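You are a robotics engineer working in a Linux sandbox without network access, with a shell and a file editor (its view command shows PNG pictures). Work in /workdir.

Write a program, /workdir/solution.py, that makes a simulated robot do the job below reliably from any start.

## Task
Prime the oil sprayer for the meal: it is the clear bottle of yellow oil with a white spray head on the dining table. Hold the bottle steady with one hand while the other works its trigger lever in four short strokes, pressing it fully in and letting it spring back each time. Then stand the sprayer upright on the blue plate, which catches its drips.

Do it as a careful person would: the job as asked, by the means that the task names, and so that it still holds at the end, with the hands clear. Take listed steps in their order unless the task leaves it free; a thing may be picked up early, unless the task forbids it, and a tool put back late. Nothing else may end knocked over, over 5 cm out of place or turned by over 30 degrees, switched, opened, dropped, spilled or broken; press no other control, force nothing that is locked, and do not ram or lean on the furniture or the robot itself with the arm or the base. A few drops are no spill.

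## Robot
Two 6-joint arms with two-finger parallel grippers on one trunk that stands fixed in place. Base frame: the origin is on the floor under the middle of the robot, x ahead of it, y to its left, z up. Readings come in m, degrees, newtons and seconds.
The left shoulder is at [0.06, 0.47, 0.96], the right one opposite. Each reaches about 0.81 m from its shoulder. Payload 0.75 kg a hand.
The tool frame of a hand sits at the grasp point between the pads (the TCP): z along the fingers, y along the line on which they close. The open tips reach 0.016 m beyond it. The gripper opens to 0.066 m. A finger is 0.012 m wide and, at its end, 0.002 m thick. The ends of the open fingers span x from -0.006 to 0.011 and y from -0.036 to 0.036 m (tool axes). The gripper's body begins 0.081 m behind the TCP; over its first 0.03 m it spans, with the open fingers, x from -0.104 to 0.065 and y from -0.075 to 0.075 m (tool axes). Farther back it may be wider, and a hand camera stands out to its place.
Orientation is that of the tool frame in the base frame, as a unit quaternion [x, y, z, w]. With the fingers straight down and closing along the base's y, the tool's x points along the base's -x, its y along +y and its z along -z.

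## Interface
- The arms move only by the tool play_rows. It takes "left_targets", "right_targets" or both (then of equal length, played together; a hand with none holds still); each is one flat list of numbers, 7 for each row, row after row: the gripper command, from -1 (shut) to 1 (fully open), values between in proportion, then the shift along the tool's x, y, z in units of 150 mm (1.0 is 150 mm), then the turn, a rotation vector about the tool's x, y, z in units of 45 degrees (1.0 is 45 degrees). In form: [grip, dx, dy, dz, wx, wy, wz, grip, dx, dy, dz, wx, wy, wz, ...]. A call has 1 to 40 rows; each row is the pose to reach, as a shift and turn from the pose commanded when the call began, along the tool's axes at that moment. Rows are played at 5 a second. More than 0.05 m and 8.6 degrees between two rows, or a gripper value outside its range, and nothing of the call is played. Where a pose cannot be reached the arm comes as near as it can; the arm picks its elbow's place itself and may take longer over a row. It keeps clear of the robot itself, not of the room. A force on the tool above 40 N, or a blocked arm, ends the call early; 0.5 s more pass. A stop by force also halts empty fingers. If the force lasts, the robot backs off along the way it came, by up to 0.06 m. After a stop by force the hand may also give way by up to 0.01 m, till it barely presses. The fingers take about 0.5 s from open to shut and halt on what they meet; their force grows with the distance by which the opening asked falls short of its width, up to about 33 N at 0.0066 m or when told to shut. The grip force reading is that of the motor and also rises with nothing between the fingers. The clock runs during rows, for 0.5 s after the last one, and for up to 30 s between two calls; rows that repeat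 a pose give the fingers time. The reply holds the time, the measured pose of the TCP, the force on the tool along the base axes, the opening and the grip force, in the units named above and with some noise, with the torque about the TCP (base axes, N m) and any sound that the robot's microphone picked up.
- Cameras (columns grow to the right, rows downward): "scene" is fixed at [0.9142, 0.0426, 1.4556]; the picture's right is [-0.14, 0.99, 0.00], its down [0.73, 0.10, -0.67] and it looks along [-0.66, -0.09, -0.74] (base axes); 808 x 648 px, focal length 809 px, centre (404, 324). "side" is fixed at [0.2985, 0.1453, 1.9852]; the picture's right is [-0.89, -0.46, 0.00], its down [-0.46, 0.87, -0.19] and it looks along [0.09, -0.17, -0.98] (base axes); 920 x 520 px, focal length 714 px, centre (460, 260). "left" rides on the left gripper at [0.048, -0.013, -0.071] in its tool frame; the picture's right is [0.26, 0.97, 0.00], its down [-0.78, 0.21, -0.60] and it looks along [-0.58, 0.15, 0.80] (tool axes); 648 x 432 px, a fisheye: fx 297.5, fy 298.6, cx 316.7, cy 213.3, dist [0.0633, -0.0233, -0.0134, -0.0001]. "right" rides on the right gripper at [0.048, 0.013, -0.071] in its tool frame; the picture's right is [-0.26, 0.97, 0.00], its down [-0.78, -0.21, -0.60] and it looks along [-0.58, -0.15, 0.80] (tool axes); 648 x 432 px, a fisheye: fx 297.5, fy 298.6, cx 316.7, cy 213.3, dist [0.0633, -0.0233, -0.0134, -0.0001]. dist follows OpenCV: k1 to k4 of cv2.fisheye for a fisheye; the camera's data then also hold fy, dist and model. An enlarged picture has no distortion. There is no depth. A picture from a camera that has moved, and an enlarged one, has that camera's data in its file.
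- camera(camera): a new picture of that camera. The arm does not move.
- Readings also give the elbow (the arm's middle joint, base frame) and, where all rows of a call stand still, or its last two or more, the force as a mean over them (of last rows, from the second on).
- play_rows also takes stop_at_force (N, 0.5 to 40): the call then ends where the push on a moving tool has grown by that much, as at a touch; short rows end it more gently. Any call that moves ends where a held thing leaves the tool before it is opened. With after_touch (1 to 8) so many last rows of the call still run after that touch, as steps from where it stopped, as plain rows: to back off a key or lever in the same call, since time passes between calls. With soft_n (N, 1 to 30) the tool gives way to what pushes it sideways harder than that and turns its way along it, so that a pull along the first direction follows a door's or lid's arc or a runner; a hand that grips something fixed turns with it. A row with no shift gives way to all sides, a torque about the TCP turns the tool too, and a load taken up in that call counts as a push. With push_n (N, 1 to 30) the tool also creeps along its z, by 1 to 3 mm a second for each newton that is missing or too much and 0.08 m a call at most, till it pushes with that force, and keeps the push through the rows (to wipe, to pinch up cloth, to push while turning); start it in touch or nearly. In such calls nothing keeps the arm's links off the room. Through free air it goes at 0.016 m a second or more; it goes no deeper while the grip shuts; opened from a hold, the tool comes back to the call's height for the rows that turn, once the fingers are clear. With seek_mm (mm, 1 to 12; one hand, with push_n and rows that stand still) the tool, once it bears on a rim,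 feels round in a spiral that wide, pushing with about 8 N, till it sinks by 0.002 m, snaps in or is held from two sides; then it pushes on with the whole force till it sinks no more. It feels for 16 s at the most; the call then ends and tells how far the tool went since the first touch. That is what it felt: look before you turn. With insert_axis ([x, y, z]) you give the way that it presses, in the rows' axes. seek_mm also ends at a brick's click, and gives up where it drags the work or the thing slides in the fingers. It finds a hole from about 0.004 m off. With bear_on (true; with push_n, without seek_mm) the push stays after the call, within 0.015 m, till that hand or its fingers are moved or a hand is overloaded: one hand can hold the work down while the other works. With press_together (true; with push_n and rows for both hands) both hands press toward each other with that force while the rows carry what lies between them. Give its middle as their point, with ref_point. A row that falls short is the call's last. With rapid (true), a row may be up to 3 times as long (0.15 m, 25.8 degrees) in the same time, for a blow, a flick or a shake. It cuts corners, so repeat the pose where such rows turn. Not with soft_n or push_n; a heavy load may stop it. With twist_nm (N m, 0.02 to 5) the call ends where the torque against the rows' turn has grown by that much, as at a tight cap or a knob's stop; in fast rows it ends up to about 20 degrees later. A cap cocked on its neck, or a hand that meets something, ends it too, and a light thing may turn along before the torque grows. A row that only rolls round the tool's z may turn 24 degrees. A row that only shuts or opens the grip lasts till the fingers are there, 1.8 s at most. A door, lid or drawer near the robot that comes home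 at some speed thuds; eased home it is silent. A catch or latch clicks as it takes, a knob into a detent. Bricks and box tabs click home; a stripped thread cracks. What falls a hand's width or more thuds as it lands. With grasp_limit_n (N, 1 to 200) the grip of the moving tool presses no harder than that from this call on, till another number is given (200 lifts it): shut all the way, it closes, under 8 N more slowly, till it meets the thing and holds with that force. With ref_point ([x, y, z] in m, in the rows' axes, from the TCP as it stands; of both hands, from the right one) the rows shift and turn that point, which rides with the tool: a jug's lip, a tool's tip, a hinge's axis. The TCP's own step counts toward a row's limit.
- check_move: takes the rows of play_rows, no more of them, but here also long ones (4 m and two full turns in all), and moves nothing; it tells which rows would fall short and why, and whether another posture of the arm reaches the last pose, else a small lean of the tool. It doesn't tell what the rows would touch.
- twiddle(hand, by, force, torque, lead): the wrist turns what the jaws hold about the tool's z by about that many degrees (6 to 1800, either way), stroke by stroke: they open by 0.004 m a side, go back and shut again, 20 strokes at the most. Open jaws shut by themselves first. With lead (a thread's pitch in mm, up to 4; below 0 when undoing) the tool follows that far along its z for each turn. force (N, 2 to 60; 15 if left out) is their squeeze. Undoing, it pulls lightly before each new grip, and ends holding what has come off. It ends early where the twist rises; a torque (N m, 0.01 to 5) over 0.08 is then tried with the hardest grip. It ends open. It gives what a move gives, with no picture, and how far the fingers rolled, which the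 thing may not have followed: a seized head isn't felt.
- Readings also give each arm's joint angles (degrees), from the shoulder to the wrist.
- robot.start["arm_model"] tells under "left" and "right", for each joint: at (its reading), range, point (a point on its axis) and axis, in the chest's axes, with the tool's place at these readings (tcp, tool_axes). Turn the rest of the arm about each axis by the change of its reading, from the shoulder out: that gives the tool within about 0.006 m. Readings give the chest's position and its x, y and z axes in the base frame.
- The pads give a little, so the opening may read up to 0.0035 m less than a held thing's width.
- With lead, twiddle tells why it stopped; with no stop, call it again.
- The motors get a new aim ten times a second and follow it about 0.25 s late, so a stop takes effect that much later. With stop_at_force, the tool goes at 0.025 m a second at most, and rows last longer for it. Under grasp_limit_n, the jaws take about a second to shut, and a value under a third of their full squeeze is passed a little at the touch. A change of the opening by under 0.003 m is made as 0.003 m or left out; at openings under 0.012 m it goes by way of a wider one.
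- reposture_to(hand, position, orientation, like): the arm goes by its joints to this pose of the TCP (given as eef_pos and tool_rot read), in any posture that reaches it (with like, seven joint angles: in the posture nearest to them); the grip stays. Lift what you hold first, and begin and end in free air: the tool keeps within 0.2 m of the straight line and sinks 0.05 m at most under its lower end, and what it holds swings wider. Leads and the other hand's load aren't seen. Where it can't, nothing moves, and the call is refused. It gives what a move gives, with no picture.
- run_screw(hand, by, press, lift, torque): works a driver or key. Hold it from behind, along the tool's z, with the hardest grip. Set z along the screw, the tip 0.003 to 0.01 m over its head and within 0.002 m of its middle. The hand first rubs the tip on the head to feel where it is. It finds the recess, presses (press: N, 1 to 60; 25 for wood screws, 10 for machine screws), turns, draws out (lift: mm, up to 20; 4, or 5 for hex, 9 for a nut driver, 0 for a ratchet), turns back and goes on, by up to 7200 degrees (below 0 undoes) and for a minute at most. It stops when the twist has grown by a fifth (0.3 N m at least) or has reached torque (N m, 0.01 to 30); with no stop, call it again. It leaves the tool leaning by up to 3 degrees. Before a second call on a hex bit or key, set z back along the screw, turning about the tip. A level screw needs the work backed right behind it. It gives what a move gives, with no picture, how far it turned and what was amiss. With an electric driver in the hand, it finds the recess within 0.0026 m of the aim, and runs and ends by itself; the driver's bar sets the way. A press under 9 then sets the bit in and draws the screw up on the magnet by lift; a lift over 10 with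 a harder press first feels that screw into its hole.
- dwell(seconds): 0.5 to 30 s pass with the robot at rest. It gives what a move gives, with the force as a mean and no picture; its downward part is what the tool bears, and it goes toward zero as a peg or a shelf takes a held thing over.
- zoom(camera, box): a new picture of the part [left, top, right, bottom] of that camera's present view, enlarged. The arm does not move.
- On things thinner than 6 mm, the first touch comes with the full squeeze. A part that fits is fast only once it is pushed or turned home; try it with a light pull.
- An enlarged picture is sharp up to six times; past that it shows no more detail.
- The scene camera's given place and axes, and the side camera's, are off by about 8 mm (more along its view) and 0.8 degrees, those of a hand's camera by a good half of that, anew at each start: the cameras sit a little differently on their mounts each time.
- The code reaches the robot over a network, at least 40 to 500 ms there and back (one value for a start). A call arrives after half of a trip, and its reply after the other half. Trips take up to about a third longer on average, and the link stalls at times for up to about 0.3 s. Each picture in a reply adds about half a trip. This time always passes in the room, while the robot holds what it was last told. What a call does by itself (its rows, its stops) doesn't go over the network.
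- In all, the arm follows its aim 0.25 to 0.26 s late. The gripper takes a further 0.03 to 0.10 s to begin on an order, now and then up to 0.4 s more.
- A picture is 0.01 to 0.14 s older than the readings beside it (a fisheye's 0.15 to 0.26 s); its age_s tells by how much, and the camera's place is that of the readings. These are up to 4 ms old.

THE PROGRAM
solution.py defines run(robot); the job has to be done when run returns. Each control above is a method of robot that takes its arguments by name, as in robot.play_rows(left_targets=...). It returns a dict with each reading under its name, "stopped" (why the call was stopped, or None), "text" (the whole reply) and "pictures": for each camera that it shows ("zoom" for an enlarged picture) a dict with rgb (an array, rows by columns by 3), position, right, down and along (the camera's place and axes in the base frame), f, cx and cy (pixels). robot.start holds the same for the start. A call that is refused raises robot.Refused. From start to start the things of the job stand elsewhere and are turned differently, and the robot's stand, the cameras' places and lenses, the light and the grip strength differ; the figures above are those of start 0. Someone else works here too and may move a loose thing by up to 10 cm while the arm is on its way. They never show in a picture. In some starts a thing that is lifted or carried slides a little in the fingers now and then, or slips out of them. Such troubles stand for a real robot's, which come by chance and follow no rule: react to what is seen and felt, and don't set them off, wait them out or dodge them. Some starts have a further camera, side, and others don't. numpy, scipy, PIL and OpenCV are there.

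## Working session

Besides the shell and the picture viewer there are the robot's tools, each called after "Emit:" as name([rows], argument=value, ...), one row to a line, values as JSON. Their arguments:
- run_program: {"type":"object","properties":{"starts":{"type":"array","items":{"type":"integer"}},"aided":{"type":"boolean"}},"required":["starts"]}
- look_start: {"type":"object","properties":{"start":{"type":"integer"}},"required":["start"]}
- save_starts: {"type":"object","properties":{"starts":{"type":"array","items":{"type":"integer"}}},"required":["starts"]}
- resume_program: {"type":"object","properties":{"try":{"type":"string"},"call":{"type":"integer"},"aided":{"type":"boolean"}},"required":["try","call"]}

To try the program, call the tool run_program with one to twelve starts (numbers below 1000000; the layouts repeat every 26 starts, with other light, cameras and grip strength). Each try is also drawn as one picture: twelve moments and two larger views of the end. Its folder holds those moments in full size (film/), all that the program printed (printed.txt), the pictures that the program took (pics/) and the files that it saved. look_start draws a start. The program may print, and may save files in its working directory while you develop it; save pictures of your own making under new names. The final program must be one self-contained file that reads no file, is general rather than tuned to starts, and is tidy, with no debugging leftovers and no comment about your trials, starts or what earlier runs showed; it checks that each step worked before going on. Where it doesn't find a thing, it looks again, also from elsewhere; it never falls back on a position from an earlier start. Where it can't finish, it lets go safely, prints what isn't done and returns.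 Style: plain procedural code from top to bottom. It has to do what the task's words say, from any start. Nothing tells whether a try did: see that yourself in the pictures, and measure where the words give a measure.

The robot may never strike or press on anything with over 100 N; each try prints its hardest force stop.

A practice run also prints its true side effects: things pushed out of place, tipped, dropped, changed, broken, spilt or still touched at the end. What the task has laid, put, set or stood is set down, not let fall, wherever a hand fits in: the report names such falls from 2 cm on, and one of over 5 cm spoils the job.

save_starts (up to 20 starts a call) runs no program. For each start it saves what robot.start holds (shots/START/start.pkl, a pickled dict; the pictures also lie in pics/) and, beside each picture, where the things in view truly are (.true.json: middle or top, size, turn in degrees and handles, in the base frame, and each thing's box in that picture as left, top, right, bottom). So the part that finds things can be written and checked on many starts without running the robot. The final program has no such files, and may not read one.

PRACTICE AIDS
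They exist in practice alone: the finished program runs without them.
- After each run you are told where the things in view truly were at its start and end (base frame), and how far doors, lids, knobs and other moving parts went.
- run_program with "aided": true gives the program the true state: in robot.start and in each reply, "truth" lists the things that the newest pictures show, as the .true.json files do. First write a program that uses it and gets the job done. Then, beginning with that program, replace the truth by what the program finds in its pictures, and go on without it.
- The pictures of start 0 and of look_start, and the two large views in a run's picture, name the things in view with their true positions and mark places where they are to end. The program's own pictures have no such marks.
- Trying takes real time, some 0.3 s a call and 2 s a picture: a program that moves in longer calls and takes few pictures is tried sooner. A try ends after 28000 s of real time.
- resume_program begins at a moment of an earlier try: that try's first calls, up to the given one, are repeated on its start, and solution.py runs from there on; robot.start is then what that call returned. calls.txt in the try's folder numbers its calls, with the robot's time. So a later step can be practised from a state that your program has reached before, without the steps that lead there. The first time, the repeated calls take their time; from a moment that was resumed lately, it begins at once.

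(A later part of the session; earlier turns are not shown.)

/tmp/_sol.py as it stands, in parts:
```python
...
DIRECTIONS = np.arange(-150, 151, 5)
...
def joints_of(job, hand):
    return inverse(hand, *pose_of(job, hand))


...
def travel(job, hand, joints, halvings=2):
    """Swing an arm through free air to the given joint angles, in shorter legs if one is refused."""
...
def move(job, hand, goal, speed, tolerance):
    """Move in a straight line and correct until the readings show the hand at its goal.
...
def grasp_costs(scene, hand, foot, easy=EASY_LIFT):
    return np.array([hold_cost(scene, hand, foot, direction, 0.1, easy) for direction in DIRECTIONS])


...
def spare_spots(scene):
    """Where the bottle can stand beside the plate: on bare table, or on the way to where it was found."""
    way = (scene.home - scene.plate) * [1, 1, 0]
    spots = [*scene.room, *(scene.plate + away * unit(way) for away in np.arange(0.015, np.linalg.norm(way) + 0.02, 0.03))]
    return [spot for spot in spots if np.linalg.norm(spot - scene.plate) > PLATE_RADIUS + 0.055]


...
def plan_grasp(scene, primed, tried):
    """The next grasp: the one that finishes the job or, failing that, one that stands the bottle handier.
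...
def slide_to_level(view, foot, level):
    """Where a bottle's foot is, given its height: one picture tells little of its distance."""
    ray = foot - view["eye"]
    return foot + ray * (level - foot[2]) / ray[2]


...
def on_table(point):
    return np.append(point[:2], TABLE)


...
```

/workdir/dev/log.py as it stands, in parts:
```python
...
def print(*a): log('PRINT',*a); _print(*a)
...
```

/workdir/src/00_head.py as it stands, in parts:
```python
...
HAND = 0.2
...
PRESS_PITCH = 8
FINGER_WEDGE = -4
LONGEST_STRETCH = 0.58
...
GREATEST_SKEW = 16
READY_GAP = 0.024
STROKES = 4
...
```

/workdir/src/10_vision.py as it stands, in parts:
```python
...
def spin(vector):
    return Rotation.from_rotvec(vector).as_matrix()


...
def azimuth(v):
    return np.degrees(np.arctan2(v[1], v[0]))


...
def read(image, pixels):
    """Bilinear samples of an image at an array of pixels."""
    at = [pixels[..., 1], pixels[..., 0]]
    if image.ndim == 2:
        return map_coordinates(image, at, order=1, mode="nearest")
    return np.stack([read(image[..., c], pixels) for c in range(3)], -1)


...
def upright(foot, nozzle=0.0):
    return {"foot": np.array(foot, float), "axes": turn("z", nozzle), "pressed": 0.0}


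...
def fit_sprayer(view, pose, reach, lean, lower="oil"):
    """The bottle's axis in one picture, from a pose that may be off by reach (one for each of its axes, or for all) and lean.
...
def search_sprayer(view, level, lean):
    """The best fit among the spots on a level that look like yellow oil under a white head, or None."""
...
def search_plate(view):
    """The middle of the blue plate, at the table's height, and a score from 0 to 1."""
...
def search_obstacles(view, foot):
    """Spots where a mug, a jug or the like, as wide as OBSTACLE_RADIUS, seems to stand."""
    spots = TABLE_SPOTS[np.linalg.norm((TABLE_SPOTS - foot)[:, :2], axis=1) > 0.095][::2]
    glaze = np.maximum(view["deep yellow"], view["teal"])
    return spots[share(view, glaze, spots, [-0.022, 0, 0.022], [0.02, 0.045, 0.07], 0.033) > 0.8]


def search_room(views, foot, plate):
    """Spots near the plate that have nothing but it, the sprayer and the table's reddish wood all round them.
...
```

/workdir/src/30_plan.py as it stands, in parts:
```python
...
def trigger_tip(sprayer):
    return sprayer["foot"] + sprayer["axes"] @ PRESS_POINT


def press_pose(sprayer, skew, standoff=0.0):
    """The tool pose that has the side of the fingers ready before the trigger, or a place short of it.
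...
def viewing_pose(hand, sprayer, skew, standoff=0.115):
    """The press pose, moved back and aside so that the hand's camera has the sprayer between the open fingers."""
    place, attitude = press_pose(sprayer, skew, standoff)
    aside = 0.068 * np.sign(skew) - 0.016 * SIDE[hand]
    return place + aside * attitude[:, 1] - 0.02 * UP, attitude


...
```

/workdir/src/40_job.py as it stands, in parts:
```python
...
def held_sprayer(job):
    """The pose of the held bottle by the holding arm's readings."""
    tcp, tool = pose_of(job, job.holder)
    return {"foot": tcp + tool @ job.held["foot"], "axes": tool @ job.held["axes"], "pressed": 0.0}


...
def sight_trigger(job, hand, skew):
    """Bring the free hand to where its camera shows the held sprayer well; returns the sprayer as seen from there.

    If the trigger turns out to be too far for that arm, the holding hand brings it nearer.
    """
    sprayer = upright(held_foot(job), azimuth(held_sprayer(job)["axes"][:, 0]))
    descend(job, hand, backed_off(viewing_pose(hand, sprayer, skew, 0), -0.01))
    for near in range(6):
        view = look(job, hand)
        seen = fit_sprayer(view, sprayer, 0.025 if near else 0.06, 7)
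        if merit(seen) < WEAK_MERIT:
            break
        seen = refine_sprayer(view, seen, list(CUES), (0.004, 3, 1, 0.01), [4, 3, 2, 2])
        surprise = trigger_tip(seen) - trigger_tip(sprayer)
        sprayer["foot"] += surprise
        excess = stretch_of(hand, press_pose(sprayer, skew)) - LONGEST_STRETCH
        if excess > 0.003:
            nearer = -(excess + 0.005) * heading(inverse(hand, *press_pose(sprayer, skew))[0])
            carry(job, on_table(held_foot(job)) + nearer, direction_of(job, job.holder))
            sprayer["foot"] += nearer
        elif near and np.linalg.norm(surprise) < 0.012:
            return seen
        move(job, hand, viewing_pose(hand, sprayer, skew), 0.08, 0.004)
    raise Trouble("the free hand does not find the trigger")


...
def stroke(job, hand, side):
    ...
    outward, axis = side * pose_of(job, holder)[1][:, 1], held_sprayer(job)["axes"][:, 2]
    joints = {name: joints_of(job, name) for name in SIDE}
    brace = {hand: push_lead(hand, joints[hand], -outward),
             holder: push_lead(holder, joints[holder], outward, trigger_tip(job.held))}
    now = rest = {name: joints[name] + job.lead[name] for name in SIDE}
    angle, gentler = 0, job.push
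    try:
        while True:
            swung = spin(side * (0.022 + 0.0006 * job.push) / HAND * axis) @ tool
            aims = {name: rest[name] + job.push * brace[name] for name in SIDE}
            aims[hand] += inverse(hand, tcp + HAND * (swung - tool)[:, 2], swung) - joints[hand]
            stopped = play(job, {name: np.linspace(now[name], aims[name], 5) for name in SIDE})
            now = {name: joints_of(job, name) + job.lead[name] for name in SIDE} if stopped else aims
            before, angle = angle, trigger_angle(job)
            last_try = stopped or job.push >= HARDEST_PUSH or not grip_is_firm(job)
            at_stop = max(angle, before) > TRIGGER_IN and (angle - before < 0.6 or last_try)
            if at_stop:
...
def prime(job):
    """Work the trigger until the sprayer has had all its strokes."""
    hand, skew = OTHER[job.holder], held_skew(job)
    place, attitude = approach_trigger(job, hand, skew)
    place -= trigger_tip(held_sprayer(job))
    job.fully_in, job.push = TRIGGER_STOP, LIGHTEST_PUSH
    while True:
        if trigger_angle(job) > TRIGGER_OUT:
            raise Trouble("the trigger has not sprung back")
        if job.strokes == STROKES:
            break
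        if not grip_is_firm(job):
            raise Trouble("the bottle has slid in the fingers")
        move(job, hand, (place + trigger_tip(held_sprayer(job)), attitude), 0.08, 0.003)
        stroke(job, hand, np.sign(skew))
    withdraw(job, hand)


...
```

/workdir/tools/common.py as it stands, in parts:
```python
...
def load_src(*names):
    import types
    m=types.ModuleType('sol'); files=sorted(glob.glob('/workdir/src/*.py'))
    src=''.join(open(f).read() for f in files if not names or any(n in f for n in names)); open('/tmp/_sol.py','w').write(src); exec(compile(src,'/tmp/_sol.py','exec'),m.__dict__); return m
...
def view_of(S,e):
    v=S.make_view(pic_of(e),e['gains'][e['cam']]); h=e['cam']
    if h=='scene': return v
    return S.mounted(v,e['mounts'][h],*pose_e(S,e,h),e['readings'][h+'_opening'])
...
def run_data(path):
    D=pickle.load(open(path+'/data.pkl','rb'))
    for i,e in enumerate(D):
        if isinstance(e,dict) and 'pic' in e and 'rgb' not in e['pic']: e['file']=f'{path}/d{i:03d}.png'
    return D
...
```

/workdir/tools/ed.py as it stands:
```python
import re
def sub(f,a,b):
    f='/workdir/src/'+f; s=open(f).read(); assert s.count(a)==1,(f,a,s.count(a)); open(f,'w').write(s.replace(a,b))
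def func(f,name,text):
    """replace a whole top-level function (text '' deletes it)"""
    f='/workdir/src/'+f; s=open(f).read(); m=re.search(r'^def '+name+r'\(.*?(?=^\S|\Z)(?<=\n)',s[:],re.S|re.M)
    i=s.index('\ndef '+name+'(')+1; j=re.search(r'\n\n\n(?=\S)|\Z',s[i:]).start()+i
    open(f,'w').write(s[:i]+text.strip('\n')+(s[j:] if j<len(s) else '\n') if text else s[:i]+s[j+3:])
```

```bash
cd /workdir; cat tools/common.py; cat tools/t_plan.py; cut -c1-220 runs/032_start9/log.txt | sed -n 220,330p
```

```text
import pickle,json,numpy as np,cv2,glob,os
def load_start(i):
    s=pickle.load(open(f'/workdir/shots/{i}/start.pkl','rb')); t={}
    for c in s['pictures']:
        for th in json.load(open(f'/workdir/shots/{i}/pics/000_{c}.true.json'))['things']: t[th['name']]=th
    return s,t
def load_pic(path):
    p=json.load(open(path[:-4]+'.json')); p={k:(np.array(v) if isinstance(v,list) else v) for k,v in p.items()}
    p['rgb']=cv2.imread(path)[:,:,::-1].copy(); return p
def proj(p,X):
    d=np.asarray(X,float)-p['position']; x,y,z=d@p['right'],d@p['down'],d@p['along']
    if p.get('model')=='fisheye':
        r=np.hypot(x,y)+1e-12; t=np.arctan2(r,z); k=p['dist']; td=t*(1+k[0]*t**2+k[1]*t**4+k[2]*t**6+k[3]*t**8)
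        return np.stack([p['cx']+p['f']*td*x/r,p['cy']+p['fy']*td*y/r],-1)
    z=np.maximum(z,1e-3)
    return np.stack([p['cx']+p['f']*x/z,p['cy']+p.get('fy',p['f'])*y/z],-1)
def montage(ims,cols,path):
    h,w=ims[0].shape[:2]; ims=[cv2.resize(i,(w,h)) if i.shape[:2]!=(h,w) else i for i in ims]
    while len(ims)%cols: ims.append(np.zeros_like(ims[0]))
    cv2.imwrite(path,np.vstack([np.hstack(ims[r:r+cols]) for r in range(0,len(ims),cols)]))
def wire(im,pic,O,taz,R=np.eye(3),col=(0,0,255),s=1):
    a=np.radians(taz); n=np.array([np.cos(a),np.sin(a),0]); m=np.array([-n[1],n[0],0]); th=np.linspace(0,2*np.pi,60)
    def dr(P): cv2.polylines(im,[np.round(((proj(pic,O+P@R.T)+0.5)*s-0.5)*8).astype(np.int32)],False,col,1,cv2.LINE_AA,3)
    for r,z in ((0.027,0.006),(0.027,0.095),(0.0225,0.135),(0.0235,0.172),(0.0235,0.232)): dr(np.stack([r*np.cos(th),r*np.sin(th),0*th+z],1))
    for seg in ([(0.031,0,0.22),(0.046,0,0.18),(0.051,0,0.166)],[(0,.009,.24),(.038,.009,.24),(.038,-.009,.24),(0,-.009,.24)]): dr(np.array([q[0]*n+q[1]*m+[0,0,q[2]] for q in seg]))
def load_src(*names):
    import types
    m=types.ModuleType('sol'); files=sorted(glob.glob('/workdir/src/*.py'))
    src=''.join(open(f).read() for f in files if not names or any(n in f for n in names)); open('/tmp/_sol.py','w').write(src); exec(compile(src,'/tmp/_sol.py','exec'),m.__dict__); return m
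def draw(S,view,pose,names=('oil','head','nozzle','trigger'),s=1,im=None):
    if im is None: im=cv2.resize((view['rgb'][:,:,::-1]*255).astype(np.uint8),None,fx=s,fy=s,interpolation=cv2.INTER_CUBIC)
    for n in names:
        P,_=S.placed_outline(view,pose,n)
        if len(P):
            for uv,ok in zip(S.project(view,P),S.in_sight(view,P)): cv2.circle(im,tuple(np.round(((uv+0.5)*s-0.5)*8).astype(int).tolist()),8,(0,0,255) if ok else (255,0,0),-1,cv2.LINE_AA,3)
    return im
def true_foot(t):
    o=t['oil sprayer']; a=np.radians(o['yaw']); return np.array([o['centre'][0]+0.004*np.cos(a),o['centre'][1]+0.004*np.sin(a),o['foot_top_z'][0]]),(o['yaw']+360)%360-180
def collected():
    out={}
    for f in sorted(glob.glob('/workdir/runs/00[89]_start*/data.pkl')):
        d=pickle.load(open(f,'rb'))
        if len(d)>5: out[int(f.split('start')[1].split('/')[0])]={(e['tag'],e['cam']):e for e in d}
    return dict(sorted(out.items()))
def views_of(S,d):
    """calibrated views for one collected start"""
    gains={c:S.colour_gains(d['start',c]['pic']['rgb']) for c in('left','right','scene')}; mounts={}; V={}
    def pose(e,h): r=e['readings']; return np.array(r[h+'_eef_pos']),S.Rotation.from_quat(r[h+'_tool_rot']).as_matrix(),r[h+'_opening']
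    for h in('left','right'): mounts[h]=S.calibrate_mount(S.make_view(d['start',h]['pic'],gains[h]),*pose(d['start',h],h))
    for (tag,c),e in d.items():
        v=S.make_view(e['pic'],gains[c]); V[tag,c]=v if c=='scene' else S.mounted(v,mounts[c],*pose(e,c))
    return V
def view_of(S,e):
    v=S.make_view(pic_of(e),e['gains'][e['cam']]); h=e['cam']
    if h=='scene': return v
    return S.mounted(v,e['mounts'][h],*pose_e(S,e,h),e['readings'][h+'_opening'])
def pose_e(S,e,h): r=e['readings']; return np.array(r[h+'_eef_pos']),S.Rotation.from_quat(r[h+'_tool_rot']).as_matrix()
def run_data(path):
    D=pickle.load(open(path+'/data.pkl','rb'))
    for i,e in enumerate(D):
        if isinstance(e,dict) and 'pic' in e and 'rgb' not in e['pic']: e['file']=f'{path}/d{i:03d}.png'
    return D
def pic_of(e): return dict(e['pic'],rgb=cv2.imread(e['file'])[:,:,::-1].copy()) if 'file' in e else e['pic']
import sys,time; sys.path.insert(0,'/workdir/tools')
from common import *
from multiprocessing import Pool
S=load_src(); SC=pickle.load(open('/workdir/exp/scenes.pkl','rb'))
def one(i):
    s,T=load_start(i); f,nz=true_foot(T); pl=SC[i]['plate']
    sc=S.SimpleNamespace(nozzle=nz,home=SC[i]['foot'],**SC[i]); line=f'{i:2d} {sc.foot[:2].round(2)} P{pl[:2].round(2)} n{len(S.spare_spots(sc))}'; t0=time.time()
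    B=lambda h,f,d:S.burden(h,S.hold_pose(f,d))
    for step in range(4):
        p=S.plan_grasp(sc,False,[])
        line+=f" | {p.hand[0]} {p.grasp}>{p.direction:.0f} {'PLATE' if np.allclose(p.foot,pl) else p.foot[:2].round(2)} c{p.cost:.1f} B{B(p.hand,sc.foot,p.grasp):.2f}>{B(p.hand,p.foot,p.direction):.2f}"
        if p.final:
            c,_,d=S.choose_placing(sc,p.hand,p.direction); line+=f" put {d} B{B(p.hand,pl,d):.2f}"; break
        sc.foot=p.foot; sc.nozzle+=p.direction-p.grasp
    return line+f' {(time.time()-t0)/(step+1):.0f}s'
with Pool(2) as p: print('\n'.join(p.map(one,range(26))))
    sight_trigger [57] foot [0.4671 0.1216 0.8058] lean [ 3.3 -4.9] nz -165.7 q [0.7, 0.65, 0.51, 0.63, 0.71]
    set_grip r [ 0.48  -0.     0.968] F[-15  -8  -1] o0.0 [true (0.468,0.117,0.786) nz -166 tilt 2 trig -0.0]
    drive r [0.418 0.044 0.967] F[15  9 -4] o0.0 err [ 0.8 -0.4 -5.2] [-0.3  0.4  0. ] t313.1 [true (0.468,0.117,0.786) nz -166 tilt 2 trig -0.0]
    drive r [0.416 0.044 0.97 ] F[15 10 -4] o0.0 err [-1.2 -0.7 -2.3] [-0.1  0.1 -0. ] t315.4 [true (0.468,0.117,0.786) nz -166 tilt 2 trig -0.0]
  <approach_trigger [0.4028 0.0975 0.9772]
  trigger_angle 2.0645495945530077 grip point in tool [-3.3 -0.   0.3] axis [-55.    0.  -16.2] nozzle -93.2 [true (0.468,0.117,0.786) nz -166 tilt 2 trig -0.0] [58] push 8.0 F [5.0, 18.0] o0.0582 
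  drive r [0.398 0.106 0.985] F[-6 -6 -1] o0.0 err [0.4 1.  7.7] [ 0.2 -0.3 -0.1] t319.9 [true (0.468,0.117,0.786) nz -166 tilt 2 trig -0.0]
  drive r [0.398 0.105 0.976] F[11 10 -1] o0.0 err [-0.5  0.1 -1.2] [-0.1 -0.3 -0. ] t322.1 [true (0.468,0.117,0.786) nz -166 tilt 2 trig -0.0]
  >stroke #136 right -1.0
    trigger_angle 10.896272411549193 grip point in tool [-3.5  0.   0.1] axis [-54.9   0.1 -16.6] nozzle -88.5 [true (0.472,0.118,0.788) nz -165 tilt 2 trig 11.3] [59] push 8.0 F [10.0, 5.0] o0.0582 
    trigger_angle 11.009359634283033 grip point in tool [-4.1  0.4 -0.2] axis [-54.9   1.3 -16.5] nozzle -88.5 [true (0.472,0.118,0.789) nz -166 tilt 3 trig 12.0] [60] push 10.2 F [8.0, 34.0] o0.0582 
    trigger_angle 12.870522041604515 grip point in tool [-4.4  0.5 -0.5] axis [-54.8   2.2 -16.5] nozzle -88.6 [true (0.472,0.118,0.789) nz -166 tilt 4 trig 13.8] [61] push 12.9 F [15.0, 32.0] o0.0581 
    trigger_angle 16.369773254771378 grip point in tool [-4.6  0.7 -0.6] axis [-54.9   2.8 -16.3] nozzle -88.6 [true (0.471,0.116,0.789) nz -167 tilt 5 trig 17.3] [62] push 15.7 F [18.0, 23.0] o0.0582 
    STOPPED play_rows stopped in row 4 (right hand): the force on the tool passed its limit at 40 N (the readings are from after the stop); the commanded pose is now the measured one | t: 337.4
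left_eef_pos: [0.4861, 0.1279, 0.8957]
left_tool_rot: [0.47, 0.661, -0.36, 0.461]
left_force: [2.1, 2.5, 0.6]
left_wrist_torque: [-0.1, 0.24, 0.1]
left_opening: 0.0582
left_gripper_force: 33.6
left_joint angles: [23.4, 31.4, 0.0, 107.4, -70.9, -50.2, 43.5]
left_elbow: [0.2501, 0.3879, 1.185
    trigger_angle 1.2644732307157065 grip point in tool [-4.8  0.7 -0.8] axis [-54.7   3.2 -16.7] nozzle -93.0 [true (0.478,0.123,0.789) nz -165 tilt 6 trig -0.0] [63] push 17.7 F [3.0, 10.0] o0.0582 
PRINT Starting again: the trigger does not go fully in
>withdraw #147 right
  drive r [0.391 0.097 0.972] F[-7 -6 -1] o0.0 err [ 2.2 -2.4 -4.2] [-0.2  0.  -0.1] t342.9 [true (0.462,0.112,0.785) nz -169 tilt 4 trig -0.0]
  drive r [0.418 0.013 0.972] F[ 3  2 -2] o0.0 err [ 2.2 -0.7 -4.9] [-0.1  0.2 -0.3] t346.6 [true (0.462,0.112,0.784) nz -169 tilt 4 trig -0.0]
  travel r [0.416 0.014 1.171] F[ 1  0 -6] o0.0 err [ 1.6  0.7 -2.7] q[35.2, 32.5, 0.0, 62.5, -83.9, -73.0, 54.6] t348.1
  set_grip r [0.416 0.014 1.174] F[19 12  0] o0.066 [true (0.461,0.112,0.783) nz -169 tilt 4 trig -0.0]
>straighten #151
  fit [64] foot [0.4627 0.1182 0.7832] lean [ 3.8 -0.9] nz -168.5 q [0.76, 0.44, 1.41]
  hold grip point in tool [-4.9  0.6 -1.5] axis [-54.5   3.1 -17.5] nozzle -92.9 z0.791 [true (0.461,0.112,0.783) nz -169 tilt 4 trig -0.0]
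>set_down #152
  drive l [0.469 0.116 0.875] F[ 2  0 -3] o0.0582 err [-0.8 -0.5 -4.4] [ 0.4  0.  -0.1] t354.1 [true (0.461,0.111,0.769) nz -169 tilt 4 trig -0.0]
  drive l [0.467 0.115 0.866] F[ 2  0 -3] o0.0582 err [-2.5 -1.8 -3.5] [ 0.3  0.5 -0.3] t356.3 [true (0.459,0.110,0.760) nz -169 tilt 5 trig -0.0]
  drive l [0.468 0.114 0.86 ] F[ 2  0 -1] o0.0582 err [-1.4 -2.4  0.4] [-0.3 -0.1 -0.2] t358.7 [true (0.460,0.109,0.754) nz -169 tilt 4 trig -0.0]
  drive l [0.469 0.113 0.86 ] F[-3  0  6] o0.0581 err [-0.7 -3.9 10.2] [-1.6  0.  -0.2] t361.3 [true (0.461,0.108,0.754) nz -169 tilt 5 trig -0.0]
  drive l [0.472 0.112 0.859] F[-1  1 12] o0.0581 err [ 2.2 -4.6 19.6] [-1.5 -1.4 -0.2] t364.7 [true (0.463,0.106,0.754) nz -169 tilt 3 trig -0.0]
  travel l [0.471 0.112 0.859] F[-4  3 -3] o0.0581 err [-0.4 -0.4  0. ] q[25.3, 37.3, 0.0, 106.5, -68.3, -53.2, 34.4] t365.9
  set_grip l [0.472 0.111 0.86 ] F[-3  2 -1] o0.066 [true (0.456,0.112,0.755) nz -167 tilt 0 trig -0.0]
>withdraw #159 left
  drive l [0.451 0.2   0.861] F[-6  0  0] o0.066 err [0.3 0.6 1.3] [ 0.3 -0.2  0.2] t371.4 [true (0.457,0.115,0.755) nz -179 tilt 0 trig -0.0]
  travel l [0.469 0.195 1.082] F[ 0  2 -9] o0.066 err [-0.   0.1  3. ] q[14.0, 8.0, 0.0, 113.2, -74.9, -61.0, 28.9] t373.1
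>survey #161
  travel r [ 0.3   -0.283  1.187] F[10  7  9] o0.066 err [-1.3 -1.5  5.4] q[40.2, -18.8, 0.0, 86.9, -3.5, 92.6, 10.3] t377.5
  travel l [0.3   0.283 1.188] F[ 2  0 -8] o0.066 err [-1.5  2.1  6.3] q[39.9, -18.8, 0.0, 86.7, -3.0, 92.7, 10.1] t381.6
  search_sprayer [65] foot [0.4546 0.1076 0.7642] lean [ 1.5 -0.8] nz 0.0 q [0.64, 0.74, 1.55]
  search_sprayer [66] None
  search_sprayer [67] foot [0.4539 0.1109 0.7484] lean [-0.8  2.8] nz 0.0 q [0.4, 0.74, 1.24]
  search_plate [0.466 0.11  0.75 ] 0.74 true [0.47, 0.115, 0.761]
<survey foot [0.441 0.123 0.75 ] nz -176 plate [0.466 0.11  0.75 ] obst 63 [true (0.457,0.115,0.755) nz -179 tilt 0 trig -0.0]
plan_grasp namespace(hand='left', grasp=(-85), foot=array([0.466, 0.11 , 0.75 ]), direction=(-75.0), final=True, cost=(0.7771479004207752))
>grasp #166 left -85
  travel l [0.476 0.259 1.084] F[ 2 -2  4] o0.066 err [0.7 0.6 1.7] q[5.6, 2.6, 0.0, 107.7, -102.2, -60.3, 44.4] t396.0
  travel l [0.431 0.263 0.884] F[2 0 6] o0.066 err [2.2 0.2 2.3] q[5.6, 21.7, 0.0, 118.9, -102.7, -60.5, 44.7] t397.5
  fit [68] foot [0.44   0.1258 0.7493] lean [0.2 0.3] nz 0.0 q [0.66, 0.7, 1.57]
  fit [68] foot [0.4544 0.108  0.7638] lean [ 1.3 -0.6] nz 0.0 q [0.65, 0.74, 1.56]
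  fit [68] foot [0.4225 0.1466 0.7325] lean [-0.9  1.6] nz 0.0 q [0.51, 0.49, 1.55]
  search_sprayer [68] foot [0.4544 0.108  0.7638] lean [ 1.3 -0.6] nz 0.0 q [0.65, 0.74, 1.56]
  has_moved False
  fit [69] foot [0.4764 0.1102 0.754 ] lean [-1.6  3.7] nz -176.0 q [0.54, 0.61, 1.49]
  drive l [0.466 0.197 0.858] F[ 1 -1 -1] o0.066 err [-0.9 -0.3 -2. ] [0.1 0.4 0.2] t405.5 [true (0.457,0.115,0.755) nz -179 tilt 0 trig -0.0]
  fit [70] foot [0.4688 0.12   0.7515] lean [ 0.3 -0.5] nz -176.0 q [0.78, 0.52, 1.46]
  drive l [0.465 0.15  0.863] F[ 4 -1 -3] o0.066 err [-1.6 -2.2 -0.9] [-0.4  0.2 -0.3] t409.7 [true (0.457,0.115,0.755) nz -179 tilt 0 trig -0.0]
  fit [71] foot [0.4675 0.1215 0.7513] lean [ 0.3 -0.9] nz -176.0 q [0.64, 0.52, 1.32]
  drive l [0.467 0.12  0.861] F[ 1  0 -2] o0.066 err [-1.1  0.8 -2.5] [ 0.3  0.6 -0.1] t413.8 [true (0.457,0.115,0.755) nz -179 tilt 0 trig -0.0]
  fit [72] foot [0.4653 0.122  0.7506] lean [ 1.6 -2.5] nz -176.0 q [0.71, 0.4, 1.34]
  set_grip l [0.467 0.12  0.861] F[2 0 0] o0.0581 [true (0.457,0.115,0.755) nz -179 tilt 0 trig -0.0]
  fit [73] foot [0.4648 0.1228 0.7505] lean [ 1.8 -3.1] nz -176.0 q [0.76, 0.41, 1.32]
  hold grip point in tool [-2.3  0.9  3.4] axis [-55.8   0.8 -13. ] nozzle -114.8 z0.750 [true (0.457,0.115,0.755) nz -179 tilt 0 trig -0.0]
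<grasp grip point in tool [-2.3  0.9  3.4] axis [-55.8   0.8 -13. ] nozzle -114.8 shift [ 0.024 -0.001  0.001] [true (0.457,0.115,0.755) nz -179 tilt 0 trig -0.0]
>draw_in #178
PRINT Starting again: the trigger does not point to the side of the holding hand
>straighten #178
  fit [74] foot [0.4648 0.1227 0.7506] lean [ 1.8 -3.1] nz 159.7 q [0.76, 0.42, 1.32]
  hold grip point in tool [-2.3  0.9  3.4] axis [-55.8   0.8 -13. ] nozzle -114.8 z0.750 [true (0.457,0.115,0.755) nz -179 tilt 0 trig -0.0]
>set_down #179
  drive l [0.469 0.119 0.861] F[ 2 -1  3] o0.0581 err [ 2.  -1.6 10.2] [-1.2 -0.1 -0.1] t422.4 [true (0.459,0.114,0.755) nz -179 tilt 0 trig -0.0]
  drive l [0.471 0.117 0.861] F[ 0  3 11] o0.0581 err [ 3.6 -3.2 19.7] [-1.9 -0.7  0.4] t425.6 [true (0.460,0.112,0.755) nz -178 tilt 0 trig -0.0]
  travel l [0.471 0.117 0.861] F[-5  3  0] o0.0581 err [ 0.2 -0.2 -0. ] q[22.2, 40.8, 0.0, 101.6, -76.7, -61.9, 38.0] t426.8
  set_grip l [0.471 0.117 0.861] F[ 2 -1  0] o0.066 [true (0.461,0.112,0.755) nz -178 tilt 0 trig -0.0]
>withdraw #183 left
  drive l [0.463 0.206 0.861] F[ 3 -1 -3] o0.066 err [ 0.8 -0.9  0.1] [ 0.1 -0.4 -0.2] t432.6 [true (0.461,0.112,0.755) nz -178 tilt 0 trig -0.0]
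  travel l [0.479 0.204 1.061] F[-2  1 -8] o0.066 err [-0.  -0.   1.6] q[10.4, 14.6, 0.0, 106.1, -84.9, -69.3, 34.0] t434.4
>survey #185
  travel l [0.299 0.283 1.188] F[ 0  0 -9] o0.066 err [-2.3  2.1  6.5] q[40.2, -18.9, 0.0, 86.8, -3.3, 92.7, 10.2] t438.7
  search_sprayer [75] foot [0.4542 0.1096 0.7604] lean [ 1.4 -0.6] nz 0.0 q [0.67, 0.71, 1.58]
  search_sprayer [76] None
  search_sprayer [77] foot [0.4546 0.1102 0.7478] lean [-0.   2.2] nz 0.0 q [0.42, 0.77, 1.28]
  search_plate [0.466 0.11  0.75 ] 0.75 true [0.47, 0.115, 0.761]
<survey foot [0.444 0.121 0.75 ] nz -176 plate [0.466 0.11  0.75 ] obst 69 [true (0.461,0.112,0.755) nz -178 tilt 0 trig -0.0]
plan_grasp namespace(hand='left', grasp=(-85), foot=array([0.466, 0.11 , 0.75 ]), direction=(-75.0), final=True, cost=(1.4771479004207753))
>grasp #189 left -85
  travel l [0.479 0.256 1.084] F[ 1 -2  5] o0.066 err [0.8 0.6 1.3] q[5.9, 3.3, 0.0, 106.7, -102.7, -60.2, 45.2] t453.4
  travel l [0.434 0.261 0.884] F[4 1 4] o0.066 err [2.1 0.3 2. ] q[5.9, 22.2, 0.0, 118.1, -102.8, -60.4, 45.4] t454.9
  fit [78] foot [0.4454 0.1207 0.7507] lean [0.3 0.3] nz 0.0 q [0.68, 0.69, 1.59]
  fit [78] foot [0.4569 0.1066 0.7623] lean [ 1.1 -0.4] nz 0.0 q [0.66, 0.72, 1.56]
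  fit [78] foot [0.4296 0.1393 0.7359] lean [-0.4  1.3] nz 0.0 q [0.55, 0.48, 1.57]
  search_sprayer [78] foot [0.4454 0.1207 0.7507] lean [0.3 0.3] nz 0.0 q [0.68, 0.69, 1.59]
  has_moved False
  fit [79] foot [0.4785 0.1081 0.754 ] lean [-1.3  3.2] nz -176.0 q [0.56, 0.63, 1.49]
  drive l [0.468 0.193 0.859] F[-1 -1 -2] o0.066 err [-1.4 -1.1 -2.1] [0.1 0.3 0.1] t462.6 [true (0.461,0.112,0.755) nz -178 tilt 0 trig -0.0]
  fit [80] foot [0.4724 0.1174 0.7514] lean [ 0.2 -0.7] nz -176.0 q [0.73, 0.54, 1.48]
  drive l [0.467 0.149 0.863] F[-7  2  0] o0.066 err [-2.7 -0.3 -1.2] [-0.1  0.3 -0.5] t466.7 [true (0.461,0.112,0.755) nz -178 tilt 0 trig -0.0]
  fit [81] foot [0.471  0.1183 0.7515] lean [ 0.4 -1. ] nz -176.0 q [0.66, 0.51, 1.34]
  drive l [0.469 0.15  0.86 ] F[ 6 -2 -4] o0.066 err [ 0.3  0.6 -3.8] [0.3 0.2 0.3] t470.5 [true (0.461,0.112,0.755) nz -178 tilt 0 trig -0.0]
  fit [82] foot [0.4715 0.1186 0.7513] lean [ 0.3 -1. ] nz -176.0 q [0.64, 0.51, 1.33]
  drive l [0.471 0.117 0.863] F[-8  4  0] o0.066 err [-1.4  0.  -0.5] [ 0.1  0.7 -0.1] t474.4 [true (0.461,0.112,0.755) nz -178 tilt 0 trig -0.0]
  fit [83] foot [0.4706 0.1163 0.7517] lean [ 0.3 -0.3] nz -176.0 q [0.69, 0.34, 1.31]
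  set_grip l [0.471 0.116 0.863] F[-2  2 -1] o0.0579 [true (0.461,0.112,0.755) nz -178 tilt 0 trig -0.0]
  fit [84] foot [0.4709 0.1159 0.7518] lean [ 0.1 -0. ] nz -176.0 q [0.7, 0.36, 1.32]
```

```bash
cd /workdir; cp -r src bak/src_ctx10_start; cat > /tmp/e.py <<'EOF'
import sys; sys.path.insert(0,'/workdir/tools')
from ed import *
sub('40_job.py','''        seen = fit_sprayer(view, sprayer, 0.025 if near else 0.06, 7)
''','''        seen = fit_sprayer(view, sprayer, 0.03, 9, "neck") if near else fit_sprayer(view, sprayer, 0.06, 7)
''')
sub('00_head.py','READY_GAP = 0.024','READY_GAP = 0.036')
sub('00_head.py','FINGER_WEDGE = -4','FINGER_WEDGE = -7.4')
sub('40_job.py','swung = spin(side * (0.022 + 0.0006 * job.push) / HAND * axis) @ tool','swung = spin(side * (READY_GAP - 0.002 + 0.0006 * job.push) / HAND * axis) @ tool')
sub('30_plan.py','aside = 0.068 * np.sign(skew)','aside = 0.08 * np.sign(skew)')
sub('40_job.py','''        move(job, hand, (place + trigger_tip(held_sprayer(job)), attitude), 0.08, 0.003)
''','''        move(job, hand, (place + trigger_tip(held_sprayer(job)), attitude), 0.08, 0.003)
        travel(job, hand, joints_of(job, hand))
''')
EOF
python3 /tmp/e.py; cat > /tmp/t.py <<'EOF'
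import sys; sys.path.insert(0,'/workdir/tools')
from common import *
S=load_src(); np.set_printoptions(suppress=True,precision=4)
import types
O=types.ModuleType('o'); exec(''.join(open(f).read() for f in sorted(glob.glob('/workdir/bak/src_ctx10_start/*.py'))),O.__dict__)
for hand in ('right','left'):
  for skew in (90,-90):
    sp=S.upright([.5,0,.788],(-90 if hand=='right' else 90)+skew)
    for M in (O,S):
        p=M.press_pose(sp,skew); v=M.viewing_pose(hand,sp,skew)
        print(hand,skew,p[0],'wrist',p[0]-.2*p[1][:,2],'view',v[0],S.azimuth(v[1][:,2]).round(1),'trigger bearing',S.azimuth((S.trigger_tip(sp)-v[0])).round(1))
EOF
python3 /tmp/t.py
```

```text
right 90 [0.574 0.009 0.968] wrist [ 0.5632 -0.1886  0.9971] view [ 0.4907 -0.1001  0.9568] 86.9 trigger bearing 59.4
right 90 [0.586 0.009 0.968] wrist [ 0.5635 -0.1874  0.9983] view [ 0.4913 -0.0936  0.958 ] 83.5 trigger bearing 57.9
right -90 [0.426 0.009 0.968] wrist [ 0.4368 -0.1886  0.9971] view [ 0.4776 -0.1024  0.9534] 93.1 trigger bearing 105.1
right -90 [0.414 0.009 0.968] wrist [ 0.4365 -0.1874  0.9983] view [ 0.4771 -0.0978  0.9546] 96.5 trigger bearing 105.5
left 90 [ 0.426 -0.009  0.968] wrist [0.4368 0.1886 0.9971] view [0.4776 0.1024 0.9534] -93.1 trigger bearing -105.1
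left 90 [ 0.414 -0.009  0.968] wrist [0.4365 0.1874 0.9983] view [0.4771 0.0978 0.9546] -96.5 trigger bearing -105.5
left -90 [ 0.574 -0.009  0.968] wrist [0.5632 0.1886 0.9971] view [0.4907 0.1001 0.9568] -86.9 trigger bearing -59.4
left -90 [ 0.586 -0.009  0.968] wrist [0.5635 0.1874 0.9983] view [0.4913 0.0936 0.958 ] -83.5 trigger bearing -57.9
```

```bash
cd /workdir; export OMP_NUM_THREADS=1 OPENBLAS_NUM_THREADS=1; cat > /tmp/t.py <<'EOF'
import sys; sys.path.insert(0,'/workdir/tools')
from common import *
S=load_src(); np.set_printoptions(suppress=True,precision=3,linewidth=200)
D=run_data('/workdir/runs/032_start9')
for idx in ((11,12),(14,15)):
    sight=[]
    for i in idx:
        v=view_of(S,D[i]); f=S.search_sprayer(v,S.TABLE,2 if D[i]['cam']=='scene' else 7); sight.append((v,S.slide_to_level(v,f['foot'],S.TABLE)))
    foot=S.on_table(sight[0][1]); views=[dict(v,eye=v['eye']+sight[0][1]-f) for v,f in sight]
    plate=S.search_plate(views[0])[0]
    obs=[S.search_obstacles(v,foot) for v in views]
    for o in obs: print(len(o),[ (np.round(c[:2],2)).tolist() for c in o[::4]])
    sc=S.SimpleNamespace(foot=foot,nozzle=-72,plate=plate,home=np.array([.455,-.062,.75]),room=S.search_room(views,foot,plate),obstacles=np.concatenate(obs))
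    print('spots',np.array(S.spare_spots(sc))[:,:2].tolist())
    for h in S.SIDE: print(h,dict(zip(S.DIRECTIONS.tolist(),S.grasp_costs(sc,h,foot).round(1).tolist())))
    try: print(S.plan_grasp(sc,False,[]))
    except Exception as e: print(e)
print({k:v['centre'] for k,v in D[11]['truth'].items() if 'centre' in v})
EOF
python3 /tmp/t.py
```

```text
36 [[0.6, -0.26], [0.61, -0.26], [0.62, -0.25], [0.63, -0.25], [0.63, -0.25], [0.76, 0.11], [0.78, 0.11], [0.79, 0.08], [0.8, 0.06]]
34 [[0.44, 0.13], [0.47, 0.11], [0.61, -0.26], [0.62, -0.25], [0.63, -0.25], [0.88, 0.02], [0.89, 0.02], [0.89, 0.07], [0.9, 0.06]]
spots [[0.46600000000000025, -0.13999999999999935], [0.46600000000000025, -0.11499999999999934], [0.46600000000000025, -0.08999999999999934], [0.46600000000000025, -0.06499999999999935], [0.46600000000000025, 0.31000000000000066], [0.49100000000000027, -0.13999999999999935], [0.49100000000000027, -0.11499999999999934], [0.49100000000000027, -0.08999999999999934], [0.49100000000000027, -0.06499999999999935], [0.49100000000000027, 0.2850000000000007], [0.49100000000000027, 0.3350000000000007], [0.5160000000000002, -0.11499999999999934], [0.5160000000000002, -0.08999999999999934], [0.5160000000000002, -0.06499999999999935], [0.5160000000000002, 0.2850000000000007], [0.5410000000000003, -0.08999999999999934], [0.5410000000000003, -0.06499999999999935], [0.5410000000000003, -0.039999999999999356], [0.5660000000000003, -0.08999999999999934], [0.5660000000000003, -0.06499999999999935], [0.5660000000000003, -0.039999999999999356], [0.5660000000000003, -0.014999999999999333], [0.5910000000000002, -0.11499999999999934], [0.5910000000000002, -0.08999999999999934], [0.5910000000000002, -0.06499999999999935], [0.5910000000000002, -0.039999999999999356], [0.5910000000000002, -0.014999999999999333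], [0.5910000000000002, 0.010000000000000661], [0.6160000000000003, -0.08999999999999934], [0.6160000000000003, -0.06499999999999935], [0.6160000000000003, -0.039999999999999356], [0.6160000000000003, -0.014999999999999333], [0.6410000000000002, -0.06499999999999935], [0.6410000000000002, -0.039999999999999356], [0.6410000000000002, -0.014999999999999333], [0.6660000000000003, -0.039999999999999356], [0.6660000000000003, -0.014999999999999333], [0.6910000000000003, -0.014999999999999333], [0.45546918820934473, -0.054663602544792037]]
left {-150: inf, -145: inf, -140: inf, -135: inf, -130: inf, -125: inf, -120: inf, -115: inf, -110: inf, -105: inf, -100: inf, -95: inf, -90: inf, -85: inf, -80: inf, -75: inf, -70: inf, -65: inf, -60: 2.1, -55: 0.8, -50: 0.2, -45: 0.1, -40: 0.1, -35: 0.3, -30: 0.6, -25: 1.1, -20: 1.9, -15: 3.1, -10: 4.9, -5: 7.3, 0: inf, 5: inf, 10: inf, 15: inf, 20: inf, 25: inf, 30: inf, 35: inf, 40: inf, 45: inf, 50: inf, 55: inf, 60: inf, 65: inf, 70: inf, 75: inf, 80: inf, 85: inf, 90: inf, 95: inf, 100: inf, 105: inf, 110: inf, 115: inf, 120: inf, 125: inf, 130: inf, 135: inf, 140: inf, 145: inf, 150: inf}
right {-150: inf, -145: inf, -140: inf, -135: inf, -130: inf, -125: inf, -120: inf, -115: inf, -110: inf, -105: inf, -100: inf, -95: inf, -90: inf, -85: inf, -80: inf, -75: inf, -70: inf, -65: inf, -60: inf, -55: inf, -50: inf, -45: inf, -40: inf, -35: inf, -30: 2.2, -25: 0.8, -20: 0.2, -15: 0.1, -10: 0.0, -5: 0.0, 0: 0.0, 5: 0.0, 10: 0.0, 15: 0.0, 20: 0.0, 25: 0.0, 30: 0.0, 35: 0.1, 40: 0.2, 45: 0.2, 50: 0.2, 55: 0.1, 60: 0.1, 65: 0.0, 70: 0.0, 75: 0.0, 80: 0.0, 85: 0.0, 90: 0.0, 95: 0.0, 100: 0.5, 105: 1.9, 110: inf, 115: inf, 120: inf, 125: inf, 130: inf, 135: inf, 140: inf, 145: inf, 150: inf}
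no hand can take the sprayer where it stands
35 [[0.6, -0.26], [0.61, -0.26], [0.62, -0.25], [0.63, -0.25], [0.63, -0.25], [0.76, 0.11], [0.78, 0.11], [0.79, 0.08], [0.8, 0.06]]
32 [[0.61, -0.26], [0.62, -0.26], [0.63, -0.26], [0.87, 0.04], [0.88, 0.04], [0.88, 0.04], [0.89, 0.04], [0.9, 0.04]]
spots [[0.46600000000000025, -0.13999999999999935], [0.46600000000000025, -0.11499999999999934], [0.46600000000000025, -0.08999999999999934], [0.46600000000000025, -0.06499999999999935], [0.49100000000000027, -0.13999999999999935], [0.49100000000000027, -0.11499999999999934], [0.49100000000000027, -0.08999999999999934], [0.49100000000000027, -0.06499999999999935], [0.49100000000000027, 0.2850000000000007], [0.49100000000000027, 0.3350000000000007], [0.5160000000000002, -0.13999999999999935], [0.5160000000000002, -0.11499999999999934], [0.5160000000000002, -0.08999999999999934], [0.5160000000000002, -0.06499999999999935], [0.5160000000000002, 0.2850000000000007], [0.5410000000000003, -0.11499999999999934], [0.5410000000000003, -0.08999999999999934], [0.5410000000000003, -0.06499999999999935], [0.5410000000000003, -0.039999999999999356], [0.5660000000000003, -0.11499999999999934], [0.5660000000000003, -0.08999999999999934], [0.5660000000000003, -0.06499999999999935], [0.5660000000000003, -0.039999999999999356], [0.5660000000000003, -0.014999999999999333], [0.5910000000000002, -0.11499999999999934], [0.5910000000000002, -0.08999999999999934], [0.5910000000000002, -0.06499999999999935], [0.5910000000000002, -0.039999999999999356], [0.5910000000000002, -0.014999999999999333], [0.5910000000000002, 0.010000000000000661], [0.6160000000000003, -0.08999999999999934], [0.6160000000000003, -0.06499999999999935], [0.6160000000000003, -0.039999999999999356], [0.6160000000000003, -0.014999999999999333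], [0.6410000000000002, -0.06499999999999935], [0.6410000000000002, -0.039999999999999356], [0.6410000000000002, -0.014999999999999333], [0.6660000000000003, -0.039999999999999356], [0.6660000000000003, -0.014999999999999333], [0.45546918820934473, -0.054663602544792037]]
left {-150: inf, -145: inf, -140: inf, -135: inf, -130: inf, -125: inf, -120: inf, -115: inf, -110: inf, -105: inf, -100: 6.4, -95: 4.2, -90: 2.6, -85: 1.5, -80: 0.8, -75: 0.4, -70: 0.2, -65: 0.1, -60: 0.0, -55: 0.0, -50: 0.0, -45: 0.0, -40: 0.1, -35: 0.3, -30: 0.5, -25: 1.0, -20: 1.8, -15: 3.1, -10: 4.8, -5: 7.3, 0: inf, 5: inf, 10: inf, 15: inf, 20: inf, 25: inf, 30: inf, 35: inf, 40: inf, 45: inf, 50: inf, 55: inf, 60: inf, 65: inf, 70: inf, 75: inf, 80: inf, 85: inf, 90: inf, 95: inf, 100: inf, 105: inf, 110: inf, 115: inf, 120: inf, 125: inf, 130: inf, 135: inf, 140: inf, 145: inf, 150: inf}
right {-150: inf, -145: inf, -140: inf, -135: inf, -130: inf, -125: inf, -120: inf, -115: inf, -110: inf, -105: inf, -100: inf, -95: inf, -90: inf, -85: inf, -80: inf, -75: inf, -70: inf, -65: inf, -60: inf, -55: inf, -50: inf, -45: inf, -40: inf, -35: inf, -30: 2.2, -25: 0.8, -20: 0.2, -15: 0.1, -10: 0.0, -5: 0.0, 0: 0.0, 5: 0.0, 10: 0.0, 15: 0.0, 20: 0.0, 25: 0.0, 30: 0.0, 35: 0.1, 40: 0.2, 45: 0.2, 50: 0.2, 55: 0.1, 60: 0.1, 65: 0.0, 70: 0.0, 75: 0.0, 80: 0.0, 85: 0.0, 90: 0.0, 95: 0.0, 100: 0.5, 105: 1.9, 110: inf, 115: inf, 120: inf, 125: inf, 130: inf, 135: inf, 140: inf, 145: inf, 150: inf}
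namespace(hand='right', grasp=np.int64(70), foot=array([ 0.455, -0.055,  0.75 ]), direction=np.int64(15), final=False, cost=np.float64(4.51997053854701))
{'oil sprayer': [0.466, -0.064, 0.87], 'oil sprayer trigger': [0.479, -0.099, 0.943], 'side plate': [0.47, 0.115, 0.761], 'mug': [0.624, -0.267, 0.798], 'tea jug': [0.829, -0.005, 0.807], 'dinner plate': [0.85, -0.27, 0.761]}
```

```bash
cd /workdir; export OMP_NUM_THREADS=1 OPENBLAS_NUM_THREADS=1; time python3 tools/t_plan.py
```

```text
 0 [ 0.5  -0.11] P[0.52 0.08] n30 | r 55>80 [ 0.5 -0.1] c3.7 B1.75>1.84 put 55 B2.24 3s
 1 [ 0.35 -0.21] P[0.55 0.03] n32 | r 130>-25 [ 0.4  -0.12] c7.4 B1.44>1.69 | r 110>75 [ 0.43 -0.1 ] c1.8 B1.66>1.63 put 60 B2.19 3s
 2 [ 0.61 -0.21] P[0.54 0.04] n37 | r -20>92 [0.52 0.02] c5.5 B1.99>2.20 put 65 B2.18 3s
 3 [ 0.64 -0.18] P[0.5  0.07] n43 | r 0>78 [ 0.47 -0.1 ] c3.2 B2.03>1.74 put 70 B2.18 4s
 4 [ 0.55 -0.13] P[0.52 0.06] n14 | r 30>82 [ 0.5  -0.11] c6.1 B1.83>1.83 put 60 B2.21 1s
 5 [ 0.64 -0.17] P[0.52 0.12] n36 | r -5>95 [ 0.49 -0.13] c9.3 B2.07>1.84 | r -20>82 [ 0.49 -0.05] c6.0 B1.84>1.92 put 55 B2.34 3s
 6 [ 0.54 -0.04] P[0.49 0.12] n29 | r 75>82 [ 0.46 -0.05] c3.2 B2.05>1.85 put 55 B2.29 3s
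 7 [ 0.56 -0.11] P[0.51 0.09] n33 | r -15>90 [ 0.49 -0.16] c6.2 B2.02>1.74 | r -25>80 [ 0.49 -0.09] c2.9 B1.77>1.83 put 60 B2.24 3s
 8 [ 0.61 -0.13] P[0.51 0.12] n36 | r 45>82 [ 0.49 -0.06] c3.9 B1.99>1.90 put 55 B2.31 3s
 9 [ 0.45 -0.06] P[0.47 0.11] n44 | r 70>15 [ 0.45 -0.05] c4.5 B1.77>1.81 | l -35>-78 PLATE c1.7 B2.05>1.72 put -80 B1.73 4s
10 [ 0.54 -0.19] P[ 0.48 -0.02] n52 | r -45>88 PLATE c2.5 B1.93>1.98 put 85 B1.97 5s
11 [ 0.51 -0.17] P[0.46 0.06] n33 | r 0>-15 [ 0.46 -0.16] c3.6 B1.72>1.67 | r 85>98 [0.45 0.05] c0.9 B1.64>2.10 put 85 B2.12 3s
12 [ 0.59 -0.17] P[0.51 0.06] n34 | r -15>15 [ 0.59 -0.17] c7.2 B1.98>1.88 | r -15>95 [0.5  0.04] c4.5 B1.98>2.20 put 65 B2.18 3s
13 [ 0.54 -0.02] P[0.51 0.25] n46 | r 20>20 [ 0.51 -0.  ] c4.5 B2.06>2.04 | l -30>-80 [0.48 0.07] c1.8 B2.03>1.85 put -80 B1.65 4s
14 [ 0.61 -0.17] P[0.48 0.03] n50 | r 30>92 [0.47 0.01] c1.0 B1.91>2.04 put 85 B2.08 5s
15 [ 0.54 -0.17] P[0.56 0.08] n34 | r -20>85 [ 0.54 -0.17] c12.8 B1.87>1.88 | r -20>85 [ 0.51 -0.09] c9.8 B1.87>1.91 put 50 B2.34 3s
16 [ 0.33 -0.17] P[ 0.51 -0.07] n53 | r 120>55 [ 0.58 -0.27] c5.1 B1.42>1.76 | r 0>80 PLATE c1.5 B1.72>1.91 put 80 B1.91 5s
17 [ 0.54 -0.14] P[0.53 0.09] n3 | r 85>-20 [ 0.54 -0.14] c8.6 B1.89>1.91 | r 85>85 [ 0.53 -0.08] c5.6 B1.89>2.00 put 50 B2.28 0s
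18 [ 0.45 -0.11] P[0.46 0.17] n27 | r 5>5 [0.45 0.  ] c4.3 B1.68>1.99 | l -5>-90 [0.45 0.  ] c1.7 B1.98>1.96 put -90 B1.65 3s
19 [ 0.32 -0.17] P[ 0.54 -0.03] n39 | r 125>115 [ 0.41 -0.2 ] c5.9 B1.44>1.58 | r -35>85 [ 0.52 -0.04] c1.6 B1.56>2.04 put 80 B2.09 4s
20 [ 0.35 -0.13] P[ 0.54 -0.02] n44 | l -55>-65 [0.61 0.13] c4.8 B2.08>2.07 | l -5>-105 [ 0.39 -0.09] c1.8 B2.05>2.12 put -70 B2.16 4s
21 [ 0.67 -0.13] P[ 0.5  -0.01] n40 | r 30>10 [ 0.58 -0.16] c10.0 B2.19>1.88 | r 60>88 [ 0.49 -0.02] c0.8 B1.91>2.00 put 85 B2.06 4s
22 [ 0.53 -0.06] P[0.49 0.22] n39 | r -5>90 [ 0.49 -0.  ] c4.9 B2.02>2.07 | l -80>-88 [0.49 0.02] c1.8 B2.03>2.01 put -85 B1.66 4s
23 [ 0.3  -0.19] P[0.52 0.02] n42 | r 135>105 [ 0.39 -0.08] c5.5 B1.39>1.70 | l -50>-102 [ 0.39 -0.08] c1.5 B1.99>2.08 put -85 B2.06 4s
24 [ 0.52 -0.14] P[0.51 0.07] n32 | r -5>80 [ 0.48 -0.11] c3.9 B1.80>1.78 put 65 B2.19 3s
25 [ 0.52 -0.05] P[0.51 0.13] n29 | r 60>82 [ 0.48 -0.05] c5.2 B1.94>1.91 put 55 B2.33 3s
real	1m14.901s
user	2m22.668s
sys	0m0.235s
```

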